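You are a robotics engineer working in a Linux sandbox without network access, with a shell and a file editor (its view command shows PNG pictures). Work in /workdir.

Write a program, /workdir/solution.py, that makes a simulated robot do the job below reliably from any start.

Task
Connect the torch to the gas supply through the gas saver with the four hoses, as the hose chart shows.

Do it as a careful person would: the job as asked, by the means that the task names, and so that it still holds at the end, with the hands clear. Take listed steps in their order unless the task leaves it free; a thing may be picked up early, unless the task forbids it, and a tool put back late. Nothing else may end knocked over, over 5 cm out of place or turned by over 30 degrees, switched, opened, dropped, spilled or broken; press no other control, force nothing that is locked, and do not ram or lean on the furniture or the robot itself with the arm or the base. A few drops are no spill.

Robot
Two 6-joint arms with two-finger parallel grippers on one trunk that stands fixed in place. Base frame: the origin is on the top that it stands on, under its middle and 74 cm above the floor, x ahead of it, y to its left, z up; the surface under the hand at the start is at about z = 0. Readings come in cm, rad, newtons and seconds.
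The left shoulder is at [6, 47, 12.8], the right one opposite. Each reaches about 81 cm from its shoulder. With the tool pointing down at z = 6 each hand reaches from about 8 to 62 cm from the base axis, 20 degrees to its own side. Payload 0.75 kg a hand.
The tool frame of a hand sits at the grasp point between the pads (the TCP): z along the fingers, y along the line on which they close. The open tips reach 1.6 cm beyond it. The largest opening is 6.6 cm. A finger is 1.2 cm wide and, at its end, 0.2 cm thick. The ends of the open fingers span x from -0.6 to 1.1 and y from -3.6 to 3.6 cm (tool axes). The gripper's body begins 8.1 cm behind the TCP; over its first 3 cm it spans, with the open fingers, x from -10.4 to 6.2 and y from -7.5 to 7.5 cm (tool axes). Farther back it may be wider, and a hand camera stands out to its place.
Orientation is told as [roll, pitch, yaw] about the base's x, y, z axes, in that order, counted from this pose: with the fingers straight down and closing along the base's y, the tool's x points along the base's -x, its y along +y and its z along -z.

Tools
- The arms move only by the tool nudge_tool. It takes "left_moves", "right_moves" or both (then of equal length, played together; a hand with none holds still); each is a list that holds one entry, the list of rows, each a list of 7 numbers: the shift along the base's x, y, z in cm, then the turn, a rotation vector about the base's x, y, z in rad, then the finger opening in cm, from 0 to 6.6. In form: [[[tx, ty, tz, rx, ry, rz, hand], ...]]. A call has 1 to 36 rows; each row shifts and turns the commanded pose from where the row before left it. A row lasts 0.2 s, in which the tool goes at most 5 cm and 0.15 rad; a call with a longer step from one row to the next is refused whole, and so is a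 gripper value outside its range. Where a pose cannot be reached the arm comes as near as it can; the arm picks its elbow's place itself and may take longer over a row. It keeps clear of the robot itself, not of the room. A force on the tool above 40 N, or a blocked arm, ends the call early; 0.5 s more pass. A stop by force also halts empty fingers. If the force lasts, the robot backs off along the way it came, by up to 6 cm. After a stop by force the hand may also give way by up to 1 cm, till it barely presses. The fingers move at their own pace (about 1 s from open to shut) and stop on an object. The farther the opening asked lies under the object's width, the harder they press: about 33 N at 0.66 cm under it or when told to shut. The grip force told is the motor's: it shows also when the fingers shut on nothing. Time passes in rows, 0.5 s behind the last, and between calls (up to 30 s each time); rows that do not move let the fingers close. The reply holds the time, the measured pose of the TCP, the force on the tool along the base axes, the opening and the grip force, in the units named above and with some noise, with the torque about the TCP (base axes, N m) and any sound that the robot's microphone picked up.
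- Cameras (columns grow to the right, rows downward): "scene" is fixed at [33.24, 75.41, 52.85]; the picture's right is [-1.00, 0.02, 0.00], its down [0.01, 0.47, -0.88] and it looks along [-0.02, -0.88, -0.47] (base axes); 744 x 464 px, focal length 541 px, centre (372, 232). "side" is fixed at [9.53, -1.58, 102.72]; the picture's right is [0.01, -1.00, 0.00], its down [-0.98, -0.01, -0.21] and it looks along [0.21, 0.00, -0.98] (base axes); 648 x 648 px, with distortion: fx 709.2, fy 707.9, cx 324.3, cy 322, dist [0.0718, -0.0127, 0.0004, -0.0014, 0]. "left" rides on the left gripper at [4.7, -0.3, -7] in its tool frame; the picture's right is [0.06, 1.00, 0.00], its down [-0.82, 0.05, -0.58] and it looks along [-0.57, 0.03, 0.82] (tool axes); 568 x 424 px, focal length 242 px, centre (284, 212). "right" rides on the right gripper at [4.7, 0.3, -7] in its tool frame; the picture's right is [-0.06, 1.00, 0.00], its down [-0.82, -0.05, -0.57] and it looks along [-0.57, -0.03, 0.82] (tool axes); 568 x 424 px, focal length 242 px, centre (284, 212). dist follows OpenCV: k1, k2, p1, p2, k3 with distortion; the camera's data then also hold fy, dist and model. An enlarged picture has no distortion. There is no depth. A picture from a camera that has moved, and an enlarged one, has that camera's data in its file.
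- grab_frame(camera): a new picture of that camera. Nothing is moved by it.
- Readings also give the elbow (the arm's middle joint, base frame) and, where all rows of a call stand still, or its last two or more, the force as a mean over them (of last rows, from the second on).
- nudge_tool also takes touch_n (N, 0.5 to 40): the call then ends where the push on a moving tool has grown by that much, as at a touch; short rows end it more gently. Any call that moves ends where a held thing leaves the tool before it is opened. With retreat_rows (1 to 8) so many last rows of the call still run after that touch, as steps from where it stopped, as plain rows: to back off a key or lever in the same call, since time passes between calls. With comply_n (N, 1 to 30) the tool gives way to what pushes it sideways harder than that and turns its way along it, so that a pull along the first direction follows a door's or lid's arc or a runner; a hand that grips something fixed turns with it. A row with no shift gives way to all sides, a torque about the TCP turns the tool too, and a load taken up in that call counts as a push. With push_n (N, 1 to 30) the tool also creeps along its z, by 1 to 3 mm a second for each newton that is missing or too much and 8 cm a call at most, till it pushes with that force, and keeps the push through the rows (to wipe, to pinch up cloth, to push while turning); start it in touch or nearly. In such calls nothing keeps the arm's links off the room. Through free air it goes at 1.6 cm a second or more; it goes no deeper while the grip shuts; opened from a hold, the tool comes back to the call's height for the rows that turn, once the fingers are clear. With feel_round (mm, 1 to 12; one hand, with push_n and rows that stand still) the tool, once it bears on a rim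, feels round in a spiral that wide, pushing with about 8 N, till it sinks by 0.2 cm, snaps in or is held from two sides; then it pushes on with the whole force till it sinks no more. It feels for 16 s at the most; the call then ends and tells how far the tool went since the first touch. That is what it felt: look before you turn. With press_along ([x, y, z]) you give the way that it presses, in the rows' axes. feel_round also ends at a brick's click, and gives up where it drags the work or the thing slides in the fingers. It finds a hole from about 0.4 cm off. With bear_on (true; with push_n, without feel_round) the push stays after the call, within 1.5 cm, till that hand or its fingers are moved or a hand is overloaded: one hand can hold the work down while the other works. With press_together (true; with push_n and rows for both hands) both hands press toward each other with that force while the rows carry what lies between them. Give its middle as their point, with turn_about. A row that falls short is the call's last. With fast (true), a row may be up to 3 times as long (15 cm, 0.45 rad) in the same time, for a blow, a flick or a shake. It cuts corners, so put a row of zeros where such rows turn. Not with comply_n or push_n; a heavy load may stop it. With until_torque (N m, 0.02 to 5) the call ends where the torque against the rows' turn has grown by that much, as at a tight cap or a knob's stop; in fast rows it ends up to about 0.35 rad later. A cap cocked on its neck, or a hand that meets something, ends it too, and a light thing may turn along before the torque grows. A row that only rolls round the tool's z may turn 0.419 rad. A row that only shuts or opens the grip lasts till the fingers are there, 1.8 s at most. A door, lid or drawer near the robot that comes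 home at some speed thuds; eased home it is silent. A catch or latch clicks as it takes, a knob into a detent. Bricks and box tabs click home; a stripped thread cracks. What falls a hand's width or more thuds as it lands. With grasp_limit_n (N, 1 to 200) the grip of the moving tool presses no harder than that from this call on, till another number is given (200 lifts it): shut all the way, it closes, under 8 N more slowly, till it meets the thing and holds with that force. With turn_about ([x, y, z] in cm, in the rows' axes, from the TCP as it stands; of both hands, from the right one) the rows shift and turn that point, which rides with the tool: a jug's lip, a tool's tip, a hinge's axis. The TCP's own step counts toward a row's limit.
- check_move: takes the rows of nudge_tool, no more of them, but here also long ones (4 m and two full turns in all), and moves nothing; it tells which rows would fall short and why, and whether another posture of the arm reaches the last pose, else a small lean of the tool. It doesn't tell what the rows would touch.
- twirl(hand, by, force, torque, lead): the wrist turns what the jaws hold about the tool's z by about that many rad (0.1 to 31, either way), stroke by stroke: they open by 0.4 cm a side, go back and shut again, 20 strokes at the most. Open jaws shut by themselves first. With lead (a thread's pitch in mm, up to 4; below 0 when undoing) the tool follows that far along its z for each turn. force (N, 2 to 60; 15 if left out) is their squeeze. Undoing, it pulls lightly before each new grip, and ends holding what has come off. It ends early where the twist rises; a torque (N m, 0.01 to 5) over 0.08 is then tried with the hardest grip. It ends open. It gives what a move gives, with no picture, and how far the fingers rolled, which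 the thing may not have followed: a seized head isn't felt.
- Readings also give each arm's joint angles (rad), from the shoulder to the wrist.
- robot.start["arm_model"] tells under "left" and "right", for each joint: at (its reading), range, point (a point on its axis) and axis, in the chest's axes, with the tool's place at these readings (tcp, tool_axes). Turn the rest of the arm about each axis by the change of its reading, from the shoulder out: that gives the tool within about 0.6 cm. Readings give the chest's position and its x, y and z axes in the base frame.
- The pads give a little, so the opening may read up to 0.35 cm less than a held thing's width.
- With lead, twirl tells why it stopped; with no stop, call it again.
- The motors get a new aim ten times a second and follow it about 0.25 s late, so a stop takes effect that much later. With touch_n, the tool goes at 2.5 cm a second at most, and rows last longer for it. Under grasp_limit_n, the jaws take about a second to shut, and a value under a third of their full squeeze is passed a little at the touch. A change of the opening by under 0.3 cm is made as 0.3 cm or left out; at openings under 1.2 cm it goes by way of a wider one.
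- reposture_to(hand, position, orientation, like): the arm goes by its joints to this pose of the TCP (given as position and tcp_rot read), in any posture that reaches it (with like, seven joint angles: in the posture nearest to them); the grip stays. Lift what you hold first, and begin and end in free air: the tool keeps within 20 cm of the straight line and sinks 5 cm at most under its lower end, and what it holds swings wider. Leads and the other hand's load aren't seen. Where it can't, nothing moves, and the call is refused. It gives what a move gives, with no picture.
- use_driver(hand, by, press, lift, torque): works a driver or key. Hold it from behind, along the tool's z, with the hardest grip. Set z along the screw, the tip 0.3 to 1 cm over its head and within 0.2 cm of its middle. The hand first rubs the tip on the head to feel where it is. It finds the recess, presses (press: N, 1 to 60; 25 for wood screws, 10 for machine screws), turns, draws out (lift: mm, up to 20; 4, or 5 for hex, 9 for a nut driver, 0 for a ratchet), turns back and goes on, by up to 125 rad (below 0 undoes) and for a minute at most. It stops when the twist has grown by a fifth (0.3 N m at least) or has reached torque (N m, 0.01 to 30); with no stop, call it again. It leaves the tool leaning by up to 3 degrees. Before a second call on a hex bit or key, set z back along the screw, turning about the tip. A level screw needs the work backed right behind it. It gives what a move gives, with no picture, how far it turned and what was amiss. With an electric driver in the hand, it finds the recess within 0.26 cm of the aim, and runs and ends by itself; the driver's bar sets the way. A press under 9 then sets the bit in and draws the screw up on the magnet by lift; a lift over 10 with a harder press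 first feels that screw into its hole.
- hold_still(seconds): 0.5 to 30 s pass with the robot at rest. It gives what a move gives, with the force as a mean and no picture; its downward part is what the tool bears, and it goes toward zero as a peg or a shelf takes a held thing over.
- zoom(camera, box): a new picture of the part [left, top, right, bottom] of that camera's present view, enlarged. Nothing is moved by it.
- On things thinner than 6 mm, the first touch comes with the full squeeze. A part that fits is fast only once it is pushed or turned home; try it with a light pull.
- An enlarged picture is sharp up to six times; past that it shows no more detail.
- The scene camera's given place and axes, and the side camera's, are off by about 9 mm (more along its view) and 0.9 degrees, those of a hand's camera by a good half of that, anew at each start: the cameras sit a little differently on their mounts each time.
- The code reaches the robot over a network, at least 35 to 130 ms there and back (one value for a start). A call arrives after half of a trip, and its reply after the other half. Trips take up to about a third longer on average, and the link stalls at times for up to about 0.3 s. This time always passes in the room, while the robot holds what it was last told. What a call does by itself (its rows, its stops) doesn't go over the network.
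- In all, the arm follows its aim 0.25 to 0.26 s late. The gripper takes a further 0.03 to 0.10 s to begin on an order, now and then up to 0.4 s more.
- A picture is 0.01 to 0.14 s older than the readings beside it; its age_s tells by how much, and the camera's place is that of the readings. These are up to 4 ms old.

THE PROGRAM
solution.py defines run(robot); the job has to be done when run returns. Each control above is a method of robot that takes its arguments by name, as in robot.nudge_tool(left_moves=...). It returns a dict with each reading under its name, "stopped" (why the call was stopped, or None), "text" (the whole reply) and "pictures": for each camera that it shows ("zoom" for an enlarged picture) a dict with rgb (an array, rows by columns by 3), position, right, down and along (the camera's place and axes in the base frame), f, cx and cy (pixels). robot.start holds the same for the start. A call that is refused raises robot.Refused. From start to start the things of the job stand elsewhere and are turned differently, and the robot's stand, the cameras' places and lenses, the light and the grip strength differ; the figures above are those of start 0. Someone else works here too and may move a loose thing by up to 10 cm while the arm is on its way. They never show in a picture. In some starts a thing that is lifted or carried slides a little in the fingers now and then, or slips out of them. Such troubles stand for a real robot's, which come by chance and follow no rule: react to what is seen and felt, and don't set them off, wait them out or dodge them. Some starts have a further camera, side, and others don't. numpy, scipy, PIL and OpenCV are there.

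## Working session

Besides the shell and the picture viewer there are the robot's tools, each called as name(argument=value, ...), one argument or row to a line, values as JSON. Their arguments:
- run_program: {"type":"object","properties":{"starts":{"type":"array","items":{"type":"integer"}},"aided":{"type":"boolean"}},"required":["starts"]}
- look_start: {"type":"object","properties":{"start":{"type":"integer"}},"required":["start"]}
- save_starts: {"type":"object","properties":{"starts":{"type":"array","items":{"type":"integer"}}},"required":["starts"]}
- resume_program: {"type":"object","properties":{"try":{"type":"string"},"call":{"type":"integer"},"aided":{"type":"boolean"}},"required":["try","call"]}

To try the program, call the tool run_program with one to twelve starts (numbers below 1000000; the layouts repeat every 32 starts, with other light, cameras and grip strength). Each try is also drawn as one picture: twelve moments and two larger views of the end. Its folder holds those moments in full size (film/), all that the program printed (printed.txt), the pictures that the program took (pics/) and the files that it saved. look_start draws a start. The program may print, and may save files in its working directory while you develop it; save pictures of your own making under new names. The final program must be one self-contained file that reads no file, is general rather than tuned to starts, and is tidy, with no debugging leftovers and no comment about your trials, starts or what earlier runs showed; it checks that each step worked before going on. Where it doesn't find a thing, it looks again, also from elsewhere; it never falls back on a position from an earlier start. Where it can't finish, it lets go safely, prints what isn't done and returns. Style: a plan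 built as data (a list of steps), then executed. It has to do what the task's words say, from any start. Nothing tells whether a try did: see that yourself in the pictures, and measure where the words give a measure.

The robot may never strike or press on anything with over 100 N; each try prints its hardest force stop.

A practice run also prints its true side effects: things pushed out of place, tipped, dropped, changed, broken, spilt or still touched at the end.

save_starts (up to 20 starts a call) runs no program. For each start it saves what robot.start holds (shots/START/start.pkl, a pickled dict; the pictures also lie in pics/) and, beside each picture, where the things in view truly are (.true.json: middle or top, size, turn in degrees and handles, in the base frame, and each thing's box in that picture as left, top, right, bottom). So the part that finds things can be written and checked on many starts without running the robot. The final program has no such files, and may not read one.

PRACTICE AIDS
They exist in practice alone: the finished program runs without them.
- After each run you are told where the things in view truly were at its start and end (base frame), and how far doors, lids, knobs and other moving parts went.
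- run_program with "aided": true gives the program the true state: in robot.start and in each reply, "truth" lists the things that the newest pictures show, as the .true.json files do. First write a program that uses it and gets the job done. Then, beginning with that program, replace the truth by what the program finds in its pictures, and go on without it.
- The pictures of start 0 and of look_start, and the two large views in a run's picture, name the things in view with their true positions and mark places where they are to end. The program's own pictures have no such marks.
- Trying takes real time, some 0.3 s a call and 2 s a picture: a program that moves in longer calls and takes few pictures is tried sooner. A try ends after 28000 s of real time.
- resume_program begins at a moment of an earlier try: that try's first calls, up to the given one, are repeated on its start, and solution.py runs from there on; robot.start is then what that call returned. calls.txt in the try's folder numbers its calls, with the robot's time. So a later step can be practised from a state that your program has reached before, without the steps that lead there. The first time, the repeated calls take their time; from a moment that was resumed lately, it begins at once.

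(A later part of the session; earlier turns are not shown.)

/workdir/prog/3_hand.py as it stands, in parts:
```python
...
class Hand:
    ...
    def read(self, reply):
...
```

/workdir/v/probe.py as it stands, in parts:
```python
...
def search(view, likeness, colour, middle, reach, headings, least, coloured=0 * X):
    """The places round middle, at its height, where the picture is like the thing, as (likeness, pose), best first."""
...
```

```bash
cd /workdir && cat prog/6_plan.py prog/9_debug.py
```

```text
# ---------------------------------------------------------------- the plan

@dataclass
class Step:
    """Steps of one stage may come in any order, the least burden first. A step is due whenever it is not done."""
    stage: int
    aim: str
    action: Callable
    done: Callable
    burden: Callable = lambda: 0
    tries: int = 3
    vital: bool = False


def fetch_and_insert(bench, socket):
    """Gives the hand that has pushed the plug in."""
    end, partner = bench.end_for(socket), bench.partner(socket)
    if end is None:
        if partner.state != 'empty':
            inspect(partner.hands()[0], partner)
        raise Setback(f'the {socket.colour} hose is not seen')
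    snag = bench.snag(end, socket) if socket.attempts < 5 else 0
    hand, tilt = not end.hidden and not snag and bench.hold_for(end.pose, socket) or (None, None)
    note('>>>', socket, hand and hand.name, tilt, hand and socket.roll_for(hand), 'snag', snag, [round(float(bench.burden(s)), 1) for s in bench.sockets.values()])
    held = hand and take_plug(bench, hand, end, tilt, socket)
    if held is None:
        if hand:
            hand.park()
        pull_clear(bench, end, socket, snag)
        raise Setback('its plug had to be drawn clear first')
    work = Insertion(hand, held, socket)
    work.enter()
    work.push_home()
    return hand


def plug_in(bench, socket):
    try:
        hand = fetch_and_insert(bench, socket) if socket.state == 'empty' else socket.hands()[0]
        plug = inspect(hand, socket)
        if socket.state != 'home':
            push_again(hand, socket, plug)
            inspect(hand, socket)
        if socket.state != 'home':
            raise Setback('the plug has not latched')
        hand.park()
    finally:
        socket.attempts += 1
        bench.ends, bench.checked = [], set()


def check(bench, socket):
    hand = socket.hands()[0]
    for other in bench.hands:
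        if other is not hand:
            other.park()
    inspect(hand, socket)
    if socket.state != 'home':
        raise Setback('the plug has come loose')
    bench.checked.add(socket)


def make_plan(bench):
    plan = [Step(0, f'calibrate the {hand.name} camera', hand.learn_camera, lambda hand=hand: hand.calibrated, vital=True)
            for hand in bench.hands]
    plan += [Step(1, f'find the sockets before the {hand.name} hand', partial(bench.find_sockets, hand),
                  lambda hand=hand: any(hand in socket.poses for socket in bench.sockets.values()), vital=True)
             for hand in bench.hands]
    plan += [Step(2, 'find the hoses', bench.survey, lambda: bool(bench.ends), vital=True)]
    plan += [Step(3, f'plug a hose into {socket}', partial(plug_in, bench, socket),
                  lambda socket=socket: socket.state == 'home', partial(bench.burden, socket), tries=9)
             for socket in bench.sockets.values()]
    plan += [Step(4, f'check the plug in {socket}', partial(check, bench, socket),
                  lambda socket=socket: socket in bench.checked or socket.state != 'home')
             for socket in bench.sockets.values()]
    return plan


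def clear_hands(robot, hands):
    for hand in hands:
        try:
            hand.let_go()
        except (Setback, robot.Refused) as why:
            print(f'The {hand.name} hand is not at its rest: {why}.')


def run(robot):
    bench = Bench([Hand(robot, name) for name in ('left', 'right')])
    plan = make_plan(bench)
    while not any(step.vital and not step.tries for step in plan):
        due = [step for step in plan if step.tries and not step.done()]
        if not due:
            break
        step = min((step for step in due if step.stage == due[0].stage), key=lambda step: step.burden())
        try:
            step.action()
        except (Setback, robot.Refused) as why:
            print(f'Could not yet {step.aim}: {why}.')
            note('SETBACK', step.aim, why)
            step.tries -= 1
            clear_hands(robot, bench.hands)
    clear_hands(robot, bench.hands)
    left = [step.aim for step in plan if not step.done()]
    left += [f'see a hose run from {socket} to {bench.partner(socket)}' for socket in bench.sockets.values()
             if socket.port in (link[0] for link in CHART) and not bench.joined(socket)]
    print('Not done: ' + '; '.join(left) + '.' if left else 'The four hoses are connected and all plugs are latched.')


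import pickle, time
LOG = []
np.set_printoptions(precision=2, suppress=True, linewidth=250)


def show(P):
    return f"{np.round(P.p, 2)} {np.round(np.degrees(turn_of(P.R)), 1)}"


NOTES = open('notes.txt', 'w', buffering=1)
CALLS = [0]


def note(*a):
    print(f'[{CALLS[0]}]', *[round(float(x), 2) if isinstance(x, (float, np.floating)) else x for x in a], file=NOTES)


def trace_call(hand, rows, options, reply):
    extra = [l[:170] for l in reply['text'].split('\n') if 'out of reach' in l or not l.startswith(('left', 'right', 'chest', 'time', 'stops so'))]
    if extra:
        note('      *', reply['time_s'], extra)
    LOG.append((CALLS[0], hand.name, hand.aim.p, hand.aim.R, {k: v for k, v in reply.items() if k not in ('pictures', 'truth', 'text')}))


class Counting:
    def __init__(self, robot):
        self.robot, self.start, self.Refused = robot, robot.start, robot.Refused

    def __getattr__(self, name):
        def call(**kw):
            CALLS[0] += 1
            return getattr(self.robot, name)(**kw)
        return call


real_run = run


def run(robot):
    t = time.time()
    try:
        real_run(Counting(robot))
    finally:
        note('real time', time.time() - t, 'cpu', time.process_time())
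        pickle.dump(LOG, open('log.pkl', 'wb'))


real_push = Insertion.push_home


def weak_push(self, watching=True):
    if watching and (self.target.port, self.target.colour) in WEAK:
        self.target.state = 'entered'
        for push in (2, 6):
            self.press(push)
        self.press(0)
        note('WEAK', self.target, self.tip)
        self.hand.set_grip(3.6)
    else:
        real_push(self, watching)


WEAK = [('supply', 'blue'), ('gas saver OUT', 'red')]
Insertion.push_home = weak_push
```

```bash
cd /workdir && cat prog/1_find.py prog/2_fit.py; ls runs | tail -15; cat tools/ed.py
```

```text
# ---------------------------------------------------------------- finding things by their colours

def arc(x, radius, angles):
    return np.stack([x + 0 * angles, radius * np.sin(angles), radius * np.cos(angles)], 1)


def plug_likeness(mean, colour):
    along = [-0.6, 0, 0.6]
    body = np.minimum(*[mean(colour, grid(along, y, 0)) for y in (-0.7, 0.7)]) * mean(colour, grid(along, [-0.3, 0.3], 0.6))
    nut = mean('brass', grid([1.35, 1.7], [-0.6, 0, 0.6], 0.7))
    nipple = mean('brass', grid([2.7, 3.0], [-0.1, 0.1], 0.2))
    beside = mean(colour, grid(along, [-1.5, 1.5], 0))
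    ferrule = mean(colour, grid([-1.6, -1.9], [-0.3, 0.3], 0.4))
    hose = mean(colour, grid([-2.9, -3.4, -3.9], [-0.2, 0, 0.2], 0))
    return body * np.sqrt(nut) * (1 - 0.4 * beside) * (1 - 0.4 * ferrule) * (0.3 + 0.55 * hose + 0.15 * nipple)


def socket_likeness(mean, colour):
    around = np.arange(12) * np.pi / 6
    collar = mean(colour, arc(0.75, COLLAR_R, np.linspace(-1.1, 1.1, 7)))
    face = arc(0, 0.75, around)
    bore = 1 - mean('light', arc(0, 0.2, around[::3])) / (mean('light', face) + 1)
    return collar * (0.25 + 0.75 * mean('brass', face)) * np.clip(bore / 0.35, 0, 1)


def hose_likeness(mean, colour):
    """A piece of hose with room for a finger on either side."""
    along = np.linspace(-1, 1, 5)
    beside = sum(mean(name, grid(along, [-1.6, -1.25, -0.9, 0.9, 1.25, 1.6], 0)) for name in COLOURS)
    return mean(colour, grid(along, [-0.3, 0, 0.3], 0)) * np.clip(1 - 2 * beside, 0, 1)


def search(view, likeness, colour, middle, reach, headings, least, coloured=0 * X):
    """The places round middle, at its height, where the picture is like the thing, as (likeness, pose), best first."""
    places = middle + grid(*[np.arange(-r, r + 0.01, 0.2) for r in reach], 0)
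    places = places[view.paint(colour, places + coloured) > 0.6] if len(places) else places
    if not len(places):
        return []

    def mean(heading, name, points):
        return view.paint(name, places[:, None] + points @ turn(Z * heading).T).mean(1)

    scores, found = np.array([likeness(partial(mean, heading), colour) for heading in headings]), []
    while scores.max() > least:
        near = norm(places - places[scores.max(0).argmax()]) < 1.8
        weight = np.maximum(scores - 0.85 * scores.max(), 0) * near
        heading = np.angle(weight.sum(1) @ np.exp(1j * np.array(headings)))
        found.append((scores.max(), Pose(weight.sum(0) @ places / weight.sum(), turn(Z * heading))))
        scores[:, near] = 0
    return found


def search_near(view, likeness, colour, pose, reach, least):
    """The thing that lies nearest to where it was expected, turned about the same way, or None."""
    found = search(view, likeness, colour, pose.p, (reach, reach), pose.heading + np.linspace(-0.6, 0.6, 9), least)
    return min(found, key=lambda hit: norm(hit[1].p - pose.p) - 2 * hit[0], default=(0, None))[1]


def search_sockets(view, colour, middle, reach, least):
    return search(view, socket_likeness, colour, middle, reach, [0.0], least, np.array([0.75, 0, COLLAR_R]))


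def search_pairs(view):
    """The pairs of a red and a blue socket in a picture from afar; the torch's knobs stand behind one such pair."""
    hits = [search_sockets(view, colour, np.array([48, 0, SOCKET_HEIGHT]), (22, 60), 0.22) for colour in COLOURS]
    pairs = [dict(zip(COLOURS, (a, b))) for (a_score, a), (b_score, b) in itertools.product(*hits)
             if a_score * b_score > 0.18 and abs((a.p - b.p)[0]) < 2.5 and 3 < abs((a.p - b.p)[1]) < 8.3]
    kept = []
    for pair in sorted(pairs, key=lambda pair: pair['red'].p[0]):
        if all(abs((pair['red'].p - other['red'].p)[1]) > 9 for other in kept):
            kept.append(pair)
    return kept


def seams(views, colour, path):
    """How much a hose's colour and shading are broken at each point of its path, as where another hose lies over it."""
    frames = [heading_along(point, way) for point, way in zip(path, np.gradient(path, axis=0))]
    lines = np.array([grid(np.linspace(-0.7, 0.7, 8), aside, 0) @ turn(Z * angle)
                      for aside in np.linspace(-0.3, 0.3, 5) for angle in (-0.2, 0, 0.2)])
    points, breaks = np.array([frame.out(lines) for frame in frames]), []
    for view in views:
        rgb = view.sample(view.project(points), view.rgb)
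        breaks.append(norm(np.diff(rgb, axis=2)).sum(2) / (norm(rgb).mean(2) + 20) + 1 - view.paint(colour, points).mean(2))
    return np.min(breaks, (0, 2))


def follow_hose(views, colour, start, ends):
    """Follows a hose back from the plug at start.

    Gives (cost, path, number of the end) of the best way to each of the ends that it meets. For a plug that is
    hidden, it adds ways that just have the hose's length, with None for the end.
    """
    step, bends, length = HOSE_STEP, np.linspace(-0.36, 0.36, 9), HOSE_LENGTH[colour]
    paths, heading, cost = start.out(FERRULE_END * X)[None, None], np.array([start.heading + np.pi]), np.zeros(1)
    best, open_ended = {}, []
    for count in range(1, int(1.3 * length / step)):
        parent = np.repeat(np.arange(len(cost)), len(bends))
        bend = np.tile(bends, len(cost))
        heading = heading[parent] + bend
        way = np.stack([np.cos(heading), np.sin(heading), 0 * heading], 1)
        at = paths[parent, -1] + step * way
        at[:, 2] = HOSE_R
        own, other = (np.max([view.paint(name, at) for view in views], 0) for name in sorted(COLOURS, key=colour.__ne__))
        cost = cost[parent] + 1 - np.maximum(own, 0.75 * other) + 5 * bend ** 2
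        order = np.argsort(cost)
        cells = np.round(np.c_[at[:, :2] / 0.3, heading / 0.2])[order] @ [1e6, 1e3, 1]
        kept = order[np.sort(np.unique(cells, return_index=True)[1])[:500]]
        paths = np.concatenate([paths[parent[kept]], at[kept, None]], 1)
        heading, way, cost = heading[kept], way[kept], cost[kept]
        if count == int(0.97 * length / step):
            for k in np.flatnonzero(cost < 9):
                if all(norm(paths[k, -1] - path[-1]) > 5 for _, path, _ in open_ended):
                    open_ended.append((cost[k] + 14, paths[k], None))
        for k, end in enumerate(ends):
            miss = norm((paths[:, -1] - end.out(FERRULE_END * X))[:, :2])
            total = cost + 3 * miss + 3 * (1 - way @ end.axis) + (11 * (count * step / length - 1)) ** 2 + 99 * (miss > 2)
            if total.min() < best.get(k, (25,))[0]:
                best[k] = (total.min(), paths[total.argmin()], k)
    return [*best.values(), *open_ended]


# ---------------------------------------------------------------- measuring things by their edges

def edge(points, tangents, outward, feature):
    return np.stack(np.broadcast_arrays(points, tangents, outward, feature), 1).astype(float)


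def line(a, b, count, outward, feature):
    return edge(a + np.linspace(0.12, 0.88, count)[:, None] * (b - a), unit(b - a), outward, feature)


def behind_rod(points, eye, start, end, radius):
    sight = points[:, None] + np.arange(0.05, 6, 0.1)[:, None] * unit(eye - points)[:, None]
    return ((sight[..., 0] > start) & (sight[..., 0] < end) & (np.hypot(sight[..., 1], sight[..., 2]) < radius)).any(1)


def flanks(eye, radius, start, end, count, feature):
    """The two outlines of a round rod that lies along x."""
    toward, spread = np.arctan2(eye[2], eye[1]), np.arccos(radius / norm(eye[1:]))
    limbs = [turn(X * (toward + sign * spread)) @ Y * radius for sign in (-1, 1)]
    return np.concatenate([line(limb + start * X, limb + end * X, count, limb, feature) for limb in limbs])


def hose_edges(eye, colour):
    return flanks(eye, HOSE_R, -0.9, 0.9, 14, TINT[colour])


def plug_edges(eye, colour):
    angle = np.arange(7) * np.pi / 3
    corner = HEX_R * np.stack([0 * angle, np.cos(angle), np.sin(angle)], 1)
    normal = unit(corner[:-1] + corner[1:])
    seen = normal @ eye > HEX_R * 0.866 + 0.05
    from_behind = eye[0] < -BODY_END
    tint, rear, front, nut = TINT[colour], -BODY_END * X, BODY_END * X, NUT_END * X
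    edges = []
    for k in range(6):
        a, b = corner[k], corner[k + 1]
        if seen[k]:
            edges += [line(a + front, b + front, 8, X, tint), line(a + nut, b + nut, 6, X, BRASS),
                      line(a + rear, b + rear, 8, -X, ANY if from_behind else tint)]
        elif from_behind:
            edges.append(line(a + rear, b + rear, 8, normal[k], tint))
        if seen[k] != seen[k - 1]:
            edges += [line(a + rear, a + front, 12, a, tint), line(a + front, a + nut, 4, a, BRASS)]
        elif seen[k]:
            edges.append(line(a + rear, a + front, 6, a, ANY))
    edges = np.concatenate(edges)
    return edges[~behind_rod(edges[:, 0], eye, -9, -BODY_END, FERRULE_R + 0.1)]


def socket_edges(eye, colour):
    angle = np.arange(48) * np.pi / 24
    out = np.stack([0 * angle, np.cos(angle), np.sin(angle)], 1)
    along = np.cross(X, out)
    facing, aside, tint = out @ eye - COLLAR_R, norm(eye[1:]), TINT[colour]
    edges = [edge(out * BORE_R, along, out, -LIGHT)[::2], edge(out * RING_R, along, out, -BRASS),
             edge(out * BARREL_R + COLLAR_FRONT * X, along, out, -tint)[facing > 0.1 * aside],
             edge(out * COLLAR_R + COLLAR_BACK * X, along, out, tint)[facing > 0],
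             edge(out * COLLAR_R + COLLAR_FRONT * X, along, out, tint)[(facing < 0) & (facing > -0.08 * abs(eye[0]))]]
    if aside > 1.5 * COLLAR_R:
        edges.append(flanks(eye, COLLAR_R, COLLAR_FRONT, COLLAR_BACK, 6, tint))
    return np.concatenate(edges)


def finger_edges(opening):
    edges = []
    for side in (-1, 1):
        inner = side * opening / 2
        heel, toe = np.array([0.88, inner, 1.6]), np.array([-0.167, inner, 1.6])
        edges += [line(heel, toe, 14, -side * Y, -LIGHT),
                  line(heel, np.array([1.115, inner + side, 0.0]), 14, X, -LIGHT),
                  line(toe, np.array([-0.693, inner, -1.5]), 14, -side * Y, -LIGHT)]
    return np.concatenate(edges)


def outline(view, pose, edges):
    points, tangents, outward, _ = edges.transpose(1, 0, 2)
    uv = view.project(pose.out(points))
    along = unit(view.project(pose.out(points + 0.01 * tangents)) - uv)
    across = np.stack([-along[:, 1], along[:, 0]], 1)
    flip = ((view.project(pose.out(points + 0.01 * outward)) - uv) * across).sum(1) < 0
    return uv, along, np.where(flip[:, None], -across, across)


def slide(view, pose, model, reach, depth_reach):
    """The shift of a model, within reach, at which its outline lies best on the picture's contrasts."""
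    edges = model(pose.local(view.eye.p))
    edges = edges[edges[:, 3].any(1)]
    uv, _, across = outline(view, pose, edges)
    middle = pose.out(edges[:, 0].mean(0))
    depth, centre = view.depth(middle), view.project(middle)
    step = max(1.5, 0.06 * view.f / depth)
    image = cv2.GaussianBlur(view.rgb, (0, 0), step / 2)
    span = np.arange(-1, 1.001, step * depth / (reach * view.f)) * reach * view.f / depth
    shifts = np.stack(np.meshgrid(span, span), -1).reshape(-1, 1, 2)
    size = np.abs(uv - centre).max()
    layers = int(depth_reach / depth * size / step + 0.5)
    best = (-np.inf, pose)
    for farther in np.arange(-layers, layers + 1) * depth_reach / max(layers, 1):
        at = centre + (uv - centre) * depth / (depth + farther) + shifts
        contrast = ((view.sample(at - step * across, image) - view.sample(at + step * across, image)) * edges[:, 3]).sum(2)
        score = np.tanh(contrast / 25).mean(1)
        k = score.argmax()
        if score[k] > best[0]:
            best = (score[k], pose.shifted(view.eye.p + view.ray(centre + shifts[k, 0]) * (depth + farther) - middle))
    return best[1]


def find_edges(view, pose, edges, reach):
    uv, along, across = outline(view, pose, edges)
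    s = np.arange(-reach - 3, reach + 3.01, 0.5)
    across_edge = uv[:, None] + s[:, None] * across[:, None]
    profile = sum(view.sample(across_edge + k * along[:, None], view.rgb) for k in (-1, 0, 1)) / 3
    slope = 2 * gaussian_filter1d(profile, max(1.6, reach / 5), axis=1, order=1)
    feature = edges[:, 3]
    free = ~feature.any(1)
    strength = np.where(free[:, None], norm(slope) / 1.7, -(slope * feature[:, None]).sum(2))
    i = np.arange(len(edges))
    k = 4 + np.argmax((strength * np.exp(-0.5 * (s / reach) ** 2))[:, 4:-4], 1)
    for _ in range(2):
        k += np.where(strength[i, k + 1] > strength[i, k], 1, np.where(strength[i, k - 1] > strength[i, k], -1, 0))
    a, b, c = strength[i, k - 1], strength[i, k], strength[i, k + 1]
    offset = s[k] + 0.25 * np.clip((a - c) / np.minimum(a - 2 * b + c, -1e-6), -2, 2)
    weight = np.clip((b * max(1, reach / 8) - 1.5) / 4, 0, 1)
    weight *= view.shows(uv) & (np.abs(offset) < reach + 0.5) & (~free | (reach < 5))
    return uv + offset[:, None] * across, across, weight


def fit(view, pose, model, reaches, stiffness, prior=None):
    """Lay a model's edges on the picture's. Gives the pose and the share of edges that were met."""
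    prior, hold = prior or pose, np.square(stiffness) + 1e-3
    for reach in reaches:
        edges = model(pose.local(view.eye.p))
        if len(edges) < 12:
            return pose, 0.0
        found, across, weight = find_edges(view, pose, edges, reach)

        def miss(at):
            return ((view.project(at.out(edges[:, 0])) - found) * across).sum(1)

        for k in range(5):
            r = miss(pose)
            J = np.stack([miss(pose @ Pose(d[:3], turn(d[3:]))) - r for d in np.eye(6) * 1e-4], 1) / 1e-4
            scale = max(0.5, reach / (2 + 1.5 * k))
            w = weight / (1 + (r / scale) ** 2) ** 2 / (2 * scale) ** 2
            away = np.r_[(pose.p - prior.p) @ pose.R, turn_of(prior.R.T @ pose.R)]
            d = -np.linalg.solve(J.T @ (J * w[:, None]) + np.diag(hold), J.T @ (w * r) + hold * away)
            pose = pose @ Pose(d[:3], turn(d[3:]))
    met = (weight > 0.3) & (np.abs(miss(pose)) < 1.3)
    return pose, float(met[edges[:, 3].any(1)].mean())


def fit_plug(view, pose, colour, reach):
    """Measures a plug that lies within reach of pose, however it is rolled."""
    model, fits = partial(plug_edges, colour=colour), []
    for roll in (0, np.pi / 6, np.pi / 12, -np.pi / 12):
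        seed = slide(view, pose @ Pose(R=turn(X * roll)), model, reach, 0.6)
        fits.append(fit(view, seed, model, (12, 8, 5, 3, 3), (0, 0, 0, 3, 5, 3)))
        if fits[-1][1] > 0.8:
            break
    return max(fits, key=lambda result: result[1])


def fit_hose(view, pose, colour, reach, depth_reach):
    """Measures a piece of hose; its width in the picture tells how high it is."""
    model = partial(hose_edges, colour=colour)
    seed = slide(view, pose, model, reach, depth_reach)
    seed = seed.shifted(-pose.local(view.at_height(seed.p, pose.p[2]))[0] * pose.axis)
    piece, met = fit(view, seed, model, (8, 5, 3, 3), (30, 0, 0, 100, 10, 1))
    note('   hose fit', show(piece), met)
    if met < 0.35:
        raise Setback(f'the {colour} hose is not clear to see')
    return piece.level()


def open_to_view(edges, eye, plug, hand, opening):
    """The edges that neither a plug nor the fingers hide; all in one frame."""
    points, from_plug = plug.local(edges[:, 0]), plug.local(eye)
    hidden = behind_rod(points, from_plug, -BODY_END, NUT_END + 0.05, HEX_R + 0.05)
    hidden |= behind_rod(points, from_plug, 0, TIP_END + 0.05, BORE_R + 0.03)
    points, from_hand = hand.local(edges[:, 0]), hand.local(eye)
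    finger_front = np.array([1, 0, -0.17])
    share = (-0.44 - from_hand @ finger_front) / ((points - from_hand) @ finger_front)
    passing = from_hand + share[:, None] * (points - from_hand)
    hidden |= (np.abs(passing[:, 1]) > opening / 2 - 0.03) & (passing[:, 2] < 1.7)
    return edges[~hidden]
023_start9
024_start2
025_start2
026_start32
026_start34
026_start35
026_start36
026_start37
026_start40
026_start44
026_start50
026_start53
026_start58
026_start63
026_start76
def sub(p,a,b):
    p='/workdir/prog/'+p; s=open(p).read(); assert a in s,(p,a); open(p,'w').write(s.replace(a,b))
def between(p,a,b,new):
    p='/workdir/prog/'+p; s=open(p).read(); i=s.index(a); j=s.index(b,i) if b else len(s); open(p,'w').write(s[:i]+new+s[j:])
```

```bash
cd /workdir && ls -d runs/026* ; for d in runs/026*; do echo == $d; grep -E "WEAK|again|RESULT|DEPTH" $d/notes.txt | grep -A6 WEAK | head -20; done | head -120
```

```text
runs/026_start32
runs/026_start34
runs/026_start35
runs/026_start36
runs/026_start37
runs/026_start40
runs/026_start44
runs/026_start50
runs/026_start53
runs/026_start58
runs/026_start63
runs/026_start76
== runs/026_start32
[249] WEAK the blue socket of the supply [0.71 0.01 0.11]
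[253]    DEPTH 0.73 [-0.67 -0.    0.  ] [-0.66 -0.   -0.01]
[255]    again 0.83 [-1.55  0.02  3.08]
[257]    again 0.78 [-1.5   0.24  1.74]
[259]    again 0.78 [-1.61  0.    1.37]
[269] RESULT the blue socket of the supply True [1.41 0.18 0.19]
[273]    DEPTH 1.41 [0.01 0.02 0.  ] [-0.05  0.02  0.05]
--
[536] WEAK the red socket of the gas saver OUT [ 0.78  0.01 -0.02]
[540]    DEPTH 0.83 [-0.57 -0.01  0.  ] [-0.52 -0.01 -0.05]
[542]    again 0.81 [-1.75  0.29  2.75]
[544]    again 0.82 [-1.4  -0.21  2.13]
[546]    again 0.81 [-1.53 -0.11  1.59]
[556] RESULT the red socket of the gas saver OUT False [ 1.06 -0.06 -0.24]
[560]    DEPTH 0.85 [-0.55 -0.01  0.  ] [-0.51 -0.01 -0.06]
== runs/026_start34
[406] WEAK the blue socket of the supply [0.74 0.   0.04]
[410]    DEPTH 0.76 [-0.64 -0.    0.  ] [-0.66 -0.    0.02]
[412]    again 0.81 [-1.52  0.06  3.14]
[414]    again 0.78 [-1.49  0.25  1.68]
[416]    again 0.79 [-1.5  -0.03  1.41]
[425] RESULT the blue socket of the supply True [1.37 0.16 0.21]
[429]    DEPTH 1.42 [0.02 0.01 0.  ] [-0.05  0.01  0.07]
--
[473] WEAK the red socket of the gas saver OUT [ 0.77 -0.02  0.01]
[477]    DEPTH 0.77 [-0.63  0.   -0.  ] [-0.58 -0.   -0.05]
[479]    again 0.92 [-1.37  0.17  3.22]
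[481]    again 0.86 [-1.65 -0.16  1.7 ]
[483]    again 0.84 [-1.43 -0.02  1.54]
[494] RESULT the red socket of the gas saver OUT False [ 0.93  0.   -0.3 ]
[498]    DEPTH 0.67 [-0.73 -0.03  0.  ] [-0.66 -0.03 -0.07]
== runs/026_start35
[268] WEAK the blue socket of the supply [ 0.71 -0.03  0.03]
[272]    DEPTH 0.78 [-0.62 -0.01 -0.  ] [-0.63 -0.01  0.01]
[274]    again 0.79 [-1.82 -0.26  2.68]
[276]    again 0.78 [-1.34 -0.    2.18]
[278]    again 0.8 [-1.7   0.11  1.49]
[287] RESULT the blue socket of the supply True [ 1.51 -0.03  0.07]
[291]    DEPTH 1.44 [0.04 0.   0.  ] [-0.   -0.    0.04]
--
[532] WEAK the red socket of the gas saver OUT [ 0.78 -0.02  0.05]
[536]    DEPTH 0.7 [-0.7  -0.04 -0.  ] [-0.65 -0.04 -0.06]
[538]    again 0.88 [-1.64  0.11  2.48]
[540]    again 0.88 [-1.39 -0.31  2.19]
[542]    again 0.89 [-1.17  0.02  2.09]
[547] RESULT the red socket of the gas saver OUT False [ 3.25 -2.62  0.15]
[551]    DEPTH 0.7 [-0.7  -0.01 -0.  ] [-0.66 -0.01 -0.06]
== runs/026_start36
[365] WEAK the blue socket of the supply [ 0.9  -0.01  0.03]
[369]    DEPTH 0.88 [-0.52  0.01 -0.  ] [-0.52  0.01 -0.01]
[371]    again 0.81 [-1.42  0.    3.16]
[373]    again 0.82 [-1.54  0.27  1.59]
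[375]    again 0.86 [-1.65 -0.12  1.37]
[384] RESULT the blue socket of the supply True [1.34 0.25 0.14]
[388]    DEPTH 1.42 [0.02 0.03 0.  ] [-0.01  0.03  0.04]
--
[542] WEAK the red socket of the gas saver OUT [ 0.85 -0.    0.07]
[546]    DEPTH 0.77 [-0.63 -0.01  0.  ] [-0.61 -0.01 -0.02]
[548]    again 0.88 [-1.58  0.06  3.  ]
[550]    again 0.83 [-1.65 -0.22  2.1 ]
[552]    again 0.82 [-1.48  0.12  1.42]
[560] RESULT the red socket of the gas saver OUT True [ 1.52 -0.03 -0.07]
[564]    DEPTH 1.41 [ 0.01 -0.03  0.  ] [ 0.01 -0.03 -0.  ]
== runs/026_start37
[224] WEAK the blue socket of the supply [0.92 0.01 0.01]
[228]    DEPTH 0.89 [-0.51 -0.    0.  ] [-0.52 -0.    0.01]
[230]    again 0.78 [-1.81  0.04  2.85]
[232]    again 0.8 [-1.61  0.2   1.99]
[234]    again 0.8 [-1.45  0.05  1.65]
[245] RESULT the blue socket of the supply False [ 1.06  0.13 -0.16]
[249]    DEPTH 0.92 [-0.48 -0.01  0.  ] [-0.49 -0.01  0.02]
--
[445] WEAK the red socket of the gas saver OUT [ 0.75 -0.08 -0.  ]
[449]    DEPTH 0.86 [-0.54 -0.01 -0.  ] [-0.53 -0.01 -0.01]
[451]    again 0.79 [-1.38  0.11  2.78]
[453]    again 0.68 [-1.36 -0.17  2.  ]
[455]    again 0.75 [-1.47 -0.05  1.59]
[465] RESULT the red socket of the gas saver OUT False [ 0.83 -0.33 -0.09]
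[469]    DEPTH 0.79 [-0.61 -0.04 -0.  ] [-0.58 -0.04 -0.03]
== runs/026_start40
[171] WEAK the red socket of the gas saver OUT [ 0.93  0.04 -0.07]
[175]    DEPTH 0.9 [-0.5   0.01 -0.  ] [-0.45  0.01 -0.06]
[177]    again 0.83 [-1.52 -0.01  3.26]
[179]    again 0.81 [-1.58 -0.1   1.62]
[181]    again 0.82 [-1.76  0.2   1.19]
[189] RESULT the red socket of the gas saver OUT True [ 1.46 -0.08 -0.06]
[193]    DEPTH 1.41 [ 0.01 -0.01  0.  ] [ 0.03 -0.02 -0.02]
--
[422] WEAK the blue socket of the supply [ 0.76 -0.04  0.06]
[426]    DEPTH 0.82 [-0.58  0.03  0.  ] [-0.56  0.04 -0.02]
[428]    again 0.81 [-1.5   0.11  3.18]
[430]    again 0.79 [-1.51  0.2   1.7 ]
[432]    again 0.78 [-1.47 -0.02  1.5 ]
[443] RESULT the blue socket of the supply True [1.46 0.14 0.05]
[447]    DEPTH 1.43 [0.03 0.01 0.  ] [0.03 0.01 0.  ]
== runs/026_start44
[115] WEAK the blue socket of the supply [ 0.19  0.01 -0.03]
[169]       * 220.2 ['the left tool went since the first touch: [0.78, 0.03, -0.09]', 'stopped in row 3 (left hand): it sank and bears again, or is held from two sides; the commanded pose is now the measured one']
[178] RESULT the red socket of the gas saver IN True [ 1.4   0.05 -0.07]
[182]    DEPTH 1.39 [-0.01  0.01 -0.  ] [ 0.01  0.01 -0.01]
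[254]       * 367.4 ['the right tool went since the first touch: [0.71, 0.02, 0.0]', 'stopped in row 3 (right hand): it sank and bears again, or is held from two sides; the commanded pose is now the measured one']
[258] WEAK the red socket of the gas saver OUT [ 0.86  0.02 -0.  ]
[262]    DEPTH 0.86 [-0.54 -0.01 -0.  ] [-0.53 -0.01 -0.01]
[264]    again 0.83 [-1.4   0.03  3.18]
[266]    again 0.8 [-1.56 -0.1   1.7 ]
[268]    again 0.8 [-1.82  0.02  1.25]
[276] RESULT the red socket of the gas saver OUT True [ 1.44 -0.14  0.06]
[280]    DEPTH 1.41 [ 0.01 -0.03 -0.  ] [-0.03 -0.03  0.04]
--
[574] WEAK the blue socket of the supply [ 0.88 -0.03 -0.01]
[578]    DEPTH 0.88 [-0.52 -0.   -0.  ] [-0.51 -0.   -0.01]
[580]    again 0.81 [-1.66 -0.12  2.94]
[582]    again 0.78 [-1.48  0.2   2.05]
[584]    again 0.81 [-1.38 -0.02  1.49]
[592] RESULT the blue socket of the supply True [ 1.4  -0.04  0.08]
[596]    DEPTH 1.43 [0.03 0.   0.  ] [-0.01  0.    0.05]
== runs/026_start50
[415] WEAK the blue socket of the supply [ 0.72 -0.04  0.04]
[419]    DEPTH 0.73 [-0.67 -0.   -0.  ] [-0.67 -0.   -0.01]
```

```bash
cd /workdir && awk -F'[][]' '$2>=540 && $2<=600' runs/026_start32/notes.txt | cut -c1-220; echo; awk -F'[][]' '$2>=477 && $2<=530' runs/026_start34/notes.txt | cut -c1-220;  echo; awk -F'[][]' '$2>=228 && $2<=250' runs/026_start37/notes.txt | cut -c1-220
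```

```text
[540]    inspect the red socket of the gas saver OUT 0.86 [-0.34 -0.22 -0.07]
[540]       socket [ 43.72 -12.49   4.69] [0.  0.9 1.9] 1.0
[540]    DEPTH 0.83 [-0.57 -0.01  0.  ] [-0.52 -0.01 -0.05]
[542]    again 0.81 [-1.75  0.29  2.75]
[544]    again 0.82 [-1.4  -0.21  2.13]
[546]    again 0.81 [-1.53 -0.11  1.59]
[548]       press 2 tip [ 0.88  0.11 -0.08] ang [0.6 0.4] F [-2.29 -1.69  0.56] o 1.02 False
[549]       press 6 tip [ 0.88  0.04 -0.15] ang [-0.1  0.1] F [-5.05 -0.44  2.51] o 1.02 False
[550]       press 10 tip [ 0.89 -0.01 -0.23] ang [-0.4 -0.3] F [-10.73  -0.32   3.43] o 1.02 False
[551]       press 14 tip [ 0.89 -0.   -0.25] ang [-0.3 -0.3] F [-12.88   0.94   4.07] o 1.02 False
[552]       press 18 tip [ 0.93  0.02 -0.24] ang [-0.1 -0.1] F [-18.95  -0.04   1.69] o 1.02 False
[553]       press 21 tip [ 0.94  0.03 -0.25] ang [-0.1  0. ] F [-20.92  -0.75   3.26] o 1.02 False
[554]       press 24 tip [ 0.96  0.08 -0.24] ang [0.2 0. ] F [-24.19  -3.41   3.38] o 1.02 False
[555]       press 27 tip [ 1.05  0.03 -0.24] ang [-0.2  0.3] F [-28.1   -2.74   3.03] o 1.02 False
[556]       press 0 tip [ 1.06 -0.06 -0.24] ang [-0.7  0. ] F [4.05 5.84 2.8 ] o 1.02 False
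[556] RESULT the red socket of the gas saver OUT False [ 1.06 -0.06 -0.24]
[560]    inspect the red socket of the gas saver OUT 0.88 [-0.29 -0.01 -0.08]
[560]       socket [ 43.69 -12.48   4.7 ] [0.  0.9 1.9] 0.99
[560]    DEPTH 0.85 [-0.55 -0.01  0.  ] [-0.51 -0.01 -0.06]
[560] SETBACK plug a hose into the red socket of the gas saver OUT the plug has not latched
[576]    hose red 3.5 gas saver IN supply 
[576]    hose blue 3.5 torch gas saver OUT 
[576]    hose blue 4.1 gas saver IN supply 
[576]    hose red 5.8 gas saver OUT torch 
[578]    inspect the red socket of the gas saver OUT 0.88 [-0.26 -0.   -0.11]
[578]       socket [ 43.71 -12.46   4.67] [0.  0.9 1.9] 0.98
[578]    DEPTH 0.84 [-0.56 -0.01  0.  ] [-0.54 -0.01 -0.03]
[580]    again 0.87 [-1.51  0.09  3.31]
[582]    again 0.82 [-1.65 -0.09  1.6 ]
[584]    again 0.82 [-1.58  0.06  1.4 ]
[586]       press 2 tip [ 0.9   0.08 -0.05] ang [0.5 0.4] F [-4.77 -4.36 -1.  ] o 1.02 False
[587]       press 6 tip [ 0.9   0.06 -0.09] ang [-0.1 -0.3] F [-6.07 -0.2   1.69] o 1.02 False
[588]       press 10 tip [ 0.93  0.05 -0.1 ] ang [-0.6 -0. ] F [-10.19  -0.09   0.67] o 1.02 False
[589]       press 14 tip [ 0.98  0.18 -0.14] ang [0.1 0.1] F [-13.84  -2.68   1.62] o 1.02 False
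[590]       press 18 tip [ 1.03  0.16 -0.15] ang [0.4 0.2] F [-19.1   -3.21   0.6 ] o 1.02 False
[591]       press 21 tip [ 1.08  0.08 -0.22] ang [-0.2  0. ] F [-23.49  -2.31   1.68] o 1.02 False
[592]       press 24 tip [ 1.08  0.06 -0.23] ang [-0.2  0. ] F [-24.8   -2.55   2.68] o 1.02 False
[593]       press 27 tip [ 1.16  0.11 -0.21] ang [-0.1  0.1] F [-27.18  -2.71   1.66] o 1.02 False
[594]       * 877.0 ['heard: snap']
[594]       press 30 tip [ 1.62  0.1  -0.04] ang [0.1 0.5] F [-28.99  -2.94   1.2 ] o 1.02 True
[595]       press 0 tip [ 1.6   0.   -0.14] ang [-0.5 -0.2] F [5.19 6.62 3.77] o 1.02 True
[595] RESULT the red socket of the gas saver OUT True [ 1.6   0.   -0.14]
[599]    inspect the red socket of the gas saver OUT 0.76 [ 0.27  0.   -0.06]
[599]       socket [ 43.73 -12.44   4.65] [0.  0.9 1.9] 1.0
[599]    DEPTH 1.39 [-0.01 -0.    0.  ] [ 0.   -0.   -0.02]

[477]    inspect the red socket of the gas saver OUT 0.92 [-0.29 -0.01 -0.08]
[477]       socket [ 38.59 -12.27   4.59] [0.  0.3 0.1] 0.99
[477]    DEPTH 0.77 [-0.63  0.   -0.  ] [-0.58 -0.   -0.05]
[478]       * 719.6 ['head pan, tilt: [0.106, 1.103]']
[479]    again 0.92 [-1.37  0.17  3.22]
[480]       * 720.9 ['head pan, tilt: [0.106, 1.103]']
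[481]    again 0.86 [-1.65 -0.16  1.7 ]
[482]       * 722.2 ['head pan, tilt: [0.106, 1.103]']
[483]    again 0.84 [-1.43 -0.02  1.54]
[484]       * 724.5 ['head pan, tilt: [0.106, 1.103]']
[485]       * 726.4 ['head pan, tilt: [0.106, 1.103]']
[485]       press 2 tip [ 0.81  0.04 -0.16] ang [0.4 0.3] F [-0.82  0.51  1.52] o 1.01 False
[486]       * 728.5 ['head pan, tilt: [0.106, 1.103]']
[486]       press 6 tip [ 0.81  0.   -0.18] ang [0.2 0.1] F [-6.57  1.85  2.95] o 1.01 False
[487]       * 730.4 ['head pan, tilt: [0.106, 1.103]']
[487]       press 10 tip [ 0.82 -0.03 -0.24] ang [ 0.1 -0.1] F [-10.07   0.6    2.65] o 1.01 False
[488]       * 732.3 ['head pan, tilt: [0.106, 1.103]']
[488]       press 14 tip [ 0.83 -0.05 -0.25] ang [-0.  -0.1] F [-13.37   1.25   2.39] o 1.03 False
[489]       * 734.3 ['head pan, tilt: [0.106, 1.103]']
[489]       press 18 tip [ 0.85 -0.11 -0.25] ang [-0.6  0. ] F [-17.07   2.33   3.92] o 1.03 False
[490]       * 736.1 ['head pan, tilt: [0.106, 1.103]']
[490]       press 21 tip [ 0.88 -0.08 -0.28] ang [-0.2  0. ] F [-21.98  -1.31   2.54] o 1.03 False
[491]       * 738.1 ['head pan, tilt: [0.106, 1.103]']
[491]       press 24 tip [ 0.9  -0.09 -0.32] ang [-0.3 -0.1] F [-25.     0.04   3.92] o 1.03 False
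[492]       * 739.5 ['head pan, tilt: [0.106, 1.103]']
[492]       press 27 tip [ 0.93 -0.09 -0.31] ang [-0.4  0.2] F [-27.44   0.29   4.09] o 1.03 False
[493]       * 741.1 ['head pan, tilt: [0.106, 1.103]']
[493]       press 30 tip [ 0.95 -0.08 -0.31] ang [-0.4  0.2] F [-28.18  -2.63   4.14] o 1.03 False
[494]       * 746.4 ['head pan, tilt: [0.106, 1.103]']
[494]       press 0 tip [ 0.93  0.   -0.3 ] ang [-0.2 -0.1] F [4.33 8.06 1.71] o 1.03 False
[494] RESULT the red socket of the gas saver OUT False [ 0.93  0.   -0.3 ]
[495]       * 748.5 ['head pan, tilt: [0.106, 1.103]']
[496]       * 749.8 ['head pan, tilt: [0.106, 1.103]']
[497]       * 751.1 ['head pan, tilt: [0.106, 1.103]']
[498]    inspect the red socket of the gas saver OUT 0.86 [-0.38 -0.08 -0.19]
[498]       socket [ 38.62 -12.28   4.59] [0.  0.3 0.1] 1.0
[498]    DEPTH 0.67 [-0.73 -0.03  0.  ] [-0.66 -0.03 -0.07]
[498] SETBACK plug a hose into the red socket of the gas saver OUT the plug has not latched
[499]       * 752.4 ['head pan, tilt: [0.106, 1.103]']
[500]       * 755.2 ['head pan, tilt: [0.106, 1.103]']
[501]       * 757.6 ['head pan, tilt: [0.106, 1.103]']
[503]       * 759.1 ['head pan, tilt: [0.106, 1.103]']
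[505]       * 760.6 ['head pan, tilt: [0.106, 1.103]']
[507]       * 762.9 ['head pan, tilt: [0.106, 1.103]']
[508]       * 767.4 ['head pan, tilt: [0.106, 1.103]']
[510]       * 768.9 ['head pan, tilt: [0.106, 1.103]']
[512]       * 770.4 ['head pan, tilt: [0.106, 1.103]']
[514]       * 772.7 ['head pan, tilt: [0.106, 1.103]']
[514]    hose blue 1.8 [ 35. -14.   0.] torch 
[514]    hose red 3.3 gas saver IN supply 
[514]    hose blue 3.5 supply gas saver IN 
[514]    hose red 6.3 gas saver OUT torch 
[515]       * 778.3 ['head pan, tilt: [0.106, 1.103]']
[516]    inspect the red socket of the gas saver OUT 0.85 [-0.43 -0.06 -0.2 ]
[516]       socket [ 38.61 -12.27   4.57] [0.  0.3 0.1] 0.96
[516]    DEPTH 0.67 [-0.73 -0.03  0.  ] [-0.68 -0.03 -0.06]
[517]       * 780.0 ['head pan, tilt: [0.106, 1.103]']
[518]    again 0.9 [-1.38  0.15  3.15]
[519]       * 781.3 ['head pan, tilt: [0.106, 1.103]']
[520]    again 0.87 [-1.69 -0.1   1.67]
[521]       * 782.5 ['head pan, tilt: [0.106, 1.103]']
[522]    again 0.86 [-1.49  0.14  1.37]
[523]       * 784.9 ['head pan, tilt: [0.106, 1.103]']
[524]       * 786.7 ['head pan, tilt: [0.106, 1.103]']
[524]       press 2 tip [ 0.75 -0.02 -0.01] ang [0.7 0.4] F [-2.91 -2.11 -0.53] o 1.01 False
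[525]       * 788.9 ['head pan, tilt: [0.106, 1.103]']
[525]       press 6 tip [ 0.76 -0.02 -0.12] ang [0.1 0.1] F [-5.9  -0.61  1.63] o 1.01 False
[526]       * 791.0 ['head pan, tilt: [0.106, 1.103]']
[526]       press 10 tip [ 0.83 -0.07 -0.14] ang [ 0.  -0.1] F [-9.18  2.47  1.18] o 1.01 False
[527]       * 792.9 ['head pan, tilt: [0.106, 1.103]']
[527]       press 14 tip [ 0.95 -0.05 -0.19] ang [-0.7  0. ] F [-15.14  -0.43   3.16] o 1.01 False
[528]       * 794.9 ['head pan, tilt: [0.106, 1.103]']
[528]       press 18 tip [ 0.97 -0.02 -0.19] ang [-0.1  0.1] F [-19.33  -2.28   2.84] o 1.01 False
[529]       * 796.9 ['head pan, tilt: [0.106, 1.103]']
[529]       press 21 tip [ 1.   -0.03 -0.2 ] ang [0.1 0.1] F [-21.13  -0.1    2.76] o 1.01 False
[530]       * 798.6 ['head pan, tilt: [0.106, 1.103]']
[530]       press 24 tip [ 1.05 -0.05 -0.2 ] ang [0.1 0.1] F [-26.53  -2.95   0.63] o 1.01 False

[228]    inspect the blue socket of the supply 0.86 [-0.3  -0.08 -0.06]
[228]       socket [48.56 28.91  4.23] [0.  1.3 0.4] 0.98
[228]    DEPTH 0.89 [-0.51 -0.    0.  ] [-0.52 -0.    0.01]
[230]    again 0.78 [-1.81  0.04  2.85]
[232]    again 0.8 [-1.61  0.2   1.99]
[234]    again 0.8 [-1.45  0.05  1.65]
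[236]       press 2 tip [0.86 0.06 0.05] ang [-0.2  0.4] F [-2.65  0.8  -1.65] o 1.0 False
[237]       press 6 tip [ 0.83  0.13 -0.06] ang [ 0.1 -0.4] F [-5.46 -0.27  2.51] o 1.0 False
[238]       press 10 tip [ 0.85  0.12 -0.08] ang [-0.  -0.4] F [-9.88 -1.44  2.32] o 1.0 False
[239]       press 14 tip [ 0.96  0.13 -0.09] ang [ 0.3 -0. ] F [-14.75   0.22   3.17] o 1.0 False
[240]       press 18 tip [ 1.01  0.09 -0.13] ang [0.2 0.2] F [-17.94  -0.52   4.69] o 1.0 False
[241]       press 21 tip [ 1.02  0.05 -0.13] ang [-0.2  0.2] F [-22.77   1.25   0.09] o 1.0 False
[242]       press 24 tip [ 1.02  0.05 -0.13] ang [-0.3  0.2] F [-22.05  -0.96   1.94] o 1.0 False
[243]       press 27 tip [ 1.03  0.02 -0.11] ang [-0.5  0.2] F [-26.75   0.85   0.5 ] o 1.0 False
[244]       press 30 tip [ 1.06  0.06 -0.13] ang [-0.1  0.2] F [-30.43  -0.67   4.19] o 1.0 False
[245]       press 0 tip [ 1.06  0.13 -0.16] ang [ 0.3 -0.3] F [-0.28 -1.69  3.91] o 1.0 False
[245] RESULT the blue socket of the supply False [ 1.06  0.13 -0.16]
[249]    inspect the blue socket of the supply 0.87 [-0.23 -0.05 -0.05]
[249]       socket [48.58 28.88  4.22] [0.  1.3 0.4] 0.93
[249]    DEPTH 0.92 [-0.48 -0.01  0.  ] [-0.49 -0.01  0.02]
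[249] SETBACK plug a hose into the blue socket of the supply the plug has not latched
```

```bash
cd /workdir && python - <<'E'
import re,glob
for d in sorted(glob.glob('runs/026*')):
    L=open(d+'/notes.txt').read().split('\n')
    i=0
    while i<len(L):
        if 'again' in L[i] and 'again' in L[i+1] and 'again' in L[i+2] and '*' not in L[i]:
            j=i+3
            pr=[]
            while 'RESULT' not in L[j]:
                if 'press' in L[j]: pr.append(L[j])
                j+=1
            o=[re.search(r' o ([-\d.]+)',p).group(1) for p in pr]
            print(d[-7:], L[i+2].split('again')[1], 'o',o[0],o[-1], len(o), L[j].split('socket of the')[1])
            i=j
        i+=1
E
```

```text
start32  0.78 [-1.61  0.    1.37] o 1.02 1.02 9  supply True [1.41 0.18 0.19]
start32  0.81 [-1.53 -0.11  1.59] o 1.02 1.02 9  gas saver OUT False [ 1.06 -0.06 -0.24]
start32  0.82 [-1.58  0.06  1.4 ] o 1.02 1.02 10  gas saver OUT True [ 1.6   0.   -0.14]
start35  0.8 [-1.7   0.11  1.49] o 1.0 1.0 8  supply True [ 1.51 -0.03  0.07]
start35  0.89 [-1.17  0.02  2.09] o 0.0 0.0 4  gas saver OUT False [ 3.25 -2.62  0.15]
start35  0.87 [-1.57 -0.02  1.31] o 1.0 1.0 9  gas saver OUT False [ 0.84 -0.18 -0.29]
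start35  0.76 [-1.57  0.11  1.24] o 0.99 0.94 10  gas saver OUT False [ 1.02 -0.12 -0.19]
start35  0.81 [-1.55 -0.15  1.49] o 0.94 0.96 9  gas saver OUT False [ 0.77 -0.28 -0.25]
start35  0.82 [-1.68 -0.01  1.34] o 0.97 0.96 7  gas saver OUT True [ 1.43 -0.19  0.02]
start36  0.86 [-1.65 -0.12  1.37] o 1.01 1.01 8  supply True [1.34 0.25 0.14]
start36  0.82 [-1.48  0.12  1.42] o 1.02 1.02 7  gas saver OUT True [ 1.52 -0.03 -0.07]
start37  0.8 [-1.45  0.05  1.65] o 1.0 1.0 10  supply False [ 1.06  0.13 -0.16]
start37  0.86 [-1.74  0.12  1.39] o 1.0 1.0 6  supply True [1.44 0.13 0.17]
start37  0.75 [-1.47 -0.05  1.59] o 0.96 0.96 9  gas saver OUT False [ 0.83 -0.33 -0.09]
start37  0.69 [-1.5  -0.12  1.53] o 0.96 0.96 9  gas saver OUT True [ 1.37 -0.36  0.  ]
start40  0.82 [-1.76  0.2   1.19] o 1.02 1.02 7  gas saver OUT True [ 1.46 -0.08 -0.06]
start40  0.78 [-1.47 -0.02  1.5 ] o 1.02 1.02 10  supply True [1.46 0.14 0.05]
start44  0.8 [-1.82  0.02  1.25] o 0.99 0.99 7  gas saver OUT True [ 1.44 -0.14  0.06]
start44  0.81 [-1.38 -0.02  1.49] o 1.02 1.02 7  supply True [ 1.4  -0.04  0.08]
start50  0.78 [-1.6   0.05  1.38] o 1.0 1.0 10  supply False [ 0.9   0.28 -0.19]
start50  0.79 [-1.7  -0.    1.33] o 1.0 1.0 7  supply True [1.48 0.1  0.1 ]
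start50  0.86 [-1.58  0.16  1.7 ] o 1.0 1.0 7  gas saver OUT True [ 1.52 -0.08 -0.11]
start53  0.82 [-1.17 -0.13  2.18] o 0.0 0.0 3  gas saver OUT False [ 2.82 -2.19  0.3 ]
start53  0.84 [-1.53  0.    1.23] o 0.99 0.96 9  gas saver OUT False [ 1.16 -0.12 -0.34]
start53  0.77 [-1.5  -0.1   1.62] o 0.96 0.96 9  gas saver OUT False [ 1.03 -0.2  -0.27]
start53  0.75 [-1.29  0.01  2.04] o 0.96 0.96 7  gas saver OUT True [ 1.54 -0.03 -0.05]
start53  0.81 [-1.52  0.04  1.59] o 0.99 0.96 10  supply False [ 1.09  0.15 -0.17]
start53  0.75 [-1.67 -0.08  1.48] o 0.96 0.96 8  supply True [1.51 0.1  0.09]
start58  0.79 [-1.39  0.05  1.66] o 1.01 1.01 10  supply False [ 1.11  0.13 -0.26]
start58  0.82 [-1.69 -0.09  1.42] o 1.01 1.01 7  supply True [1.56 0.12 0.12]
start58  0.8 [-1.47  0.14  1.3 ] o 0.99 0.99 7  gas saver OUT True [ 1.5   0.05 -0.11]
start63  0.85 [-1.5  -0.13  1.68] o 1.0 1.0 9  gas saver OUT False [ 0.94 -0.35 -0.23]
start63  0.81 [-1.51  0.03  1.42] o 1.0 1.0 8  gas saver OUT True [ 1.42 -0.16  0.02]
start63  0.78 [-1.6  -0.06  1.33] o 1.0 1.0 7  supply True [1.32 0.14 0.21]
start76  0.8 [-1.44  0.07  1.6 ] o 1.01 1.01 10  supply False [ 1.01  0.06 -0.24]
start76  0.81 [-1.7  -0.06  1.41] o 1.01 1.01 10  supply True [1.55 0.01 0.03]
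start76  0.83 [-1.53  0.15  1.42] o 1.01 1.03 7  gas saver OUT True [ 1.47 -0.04  0.  ]
```

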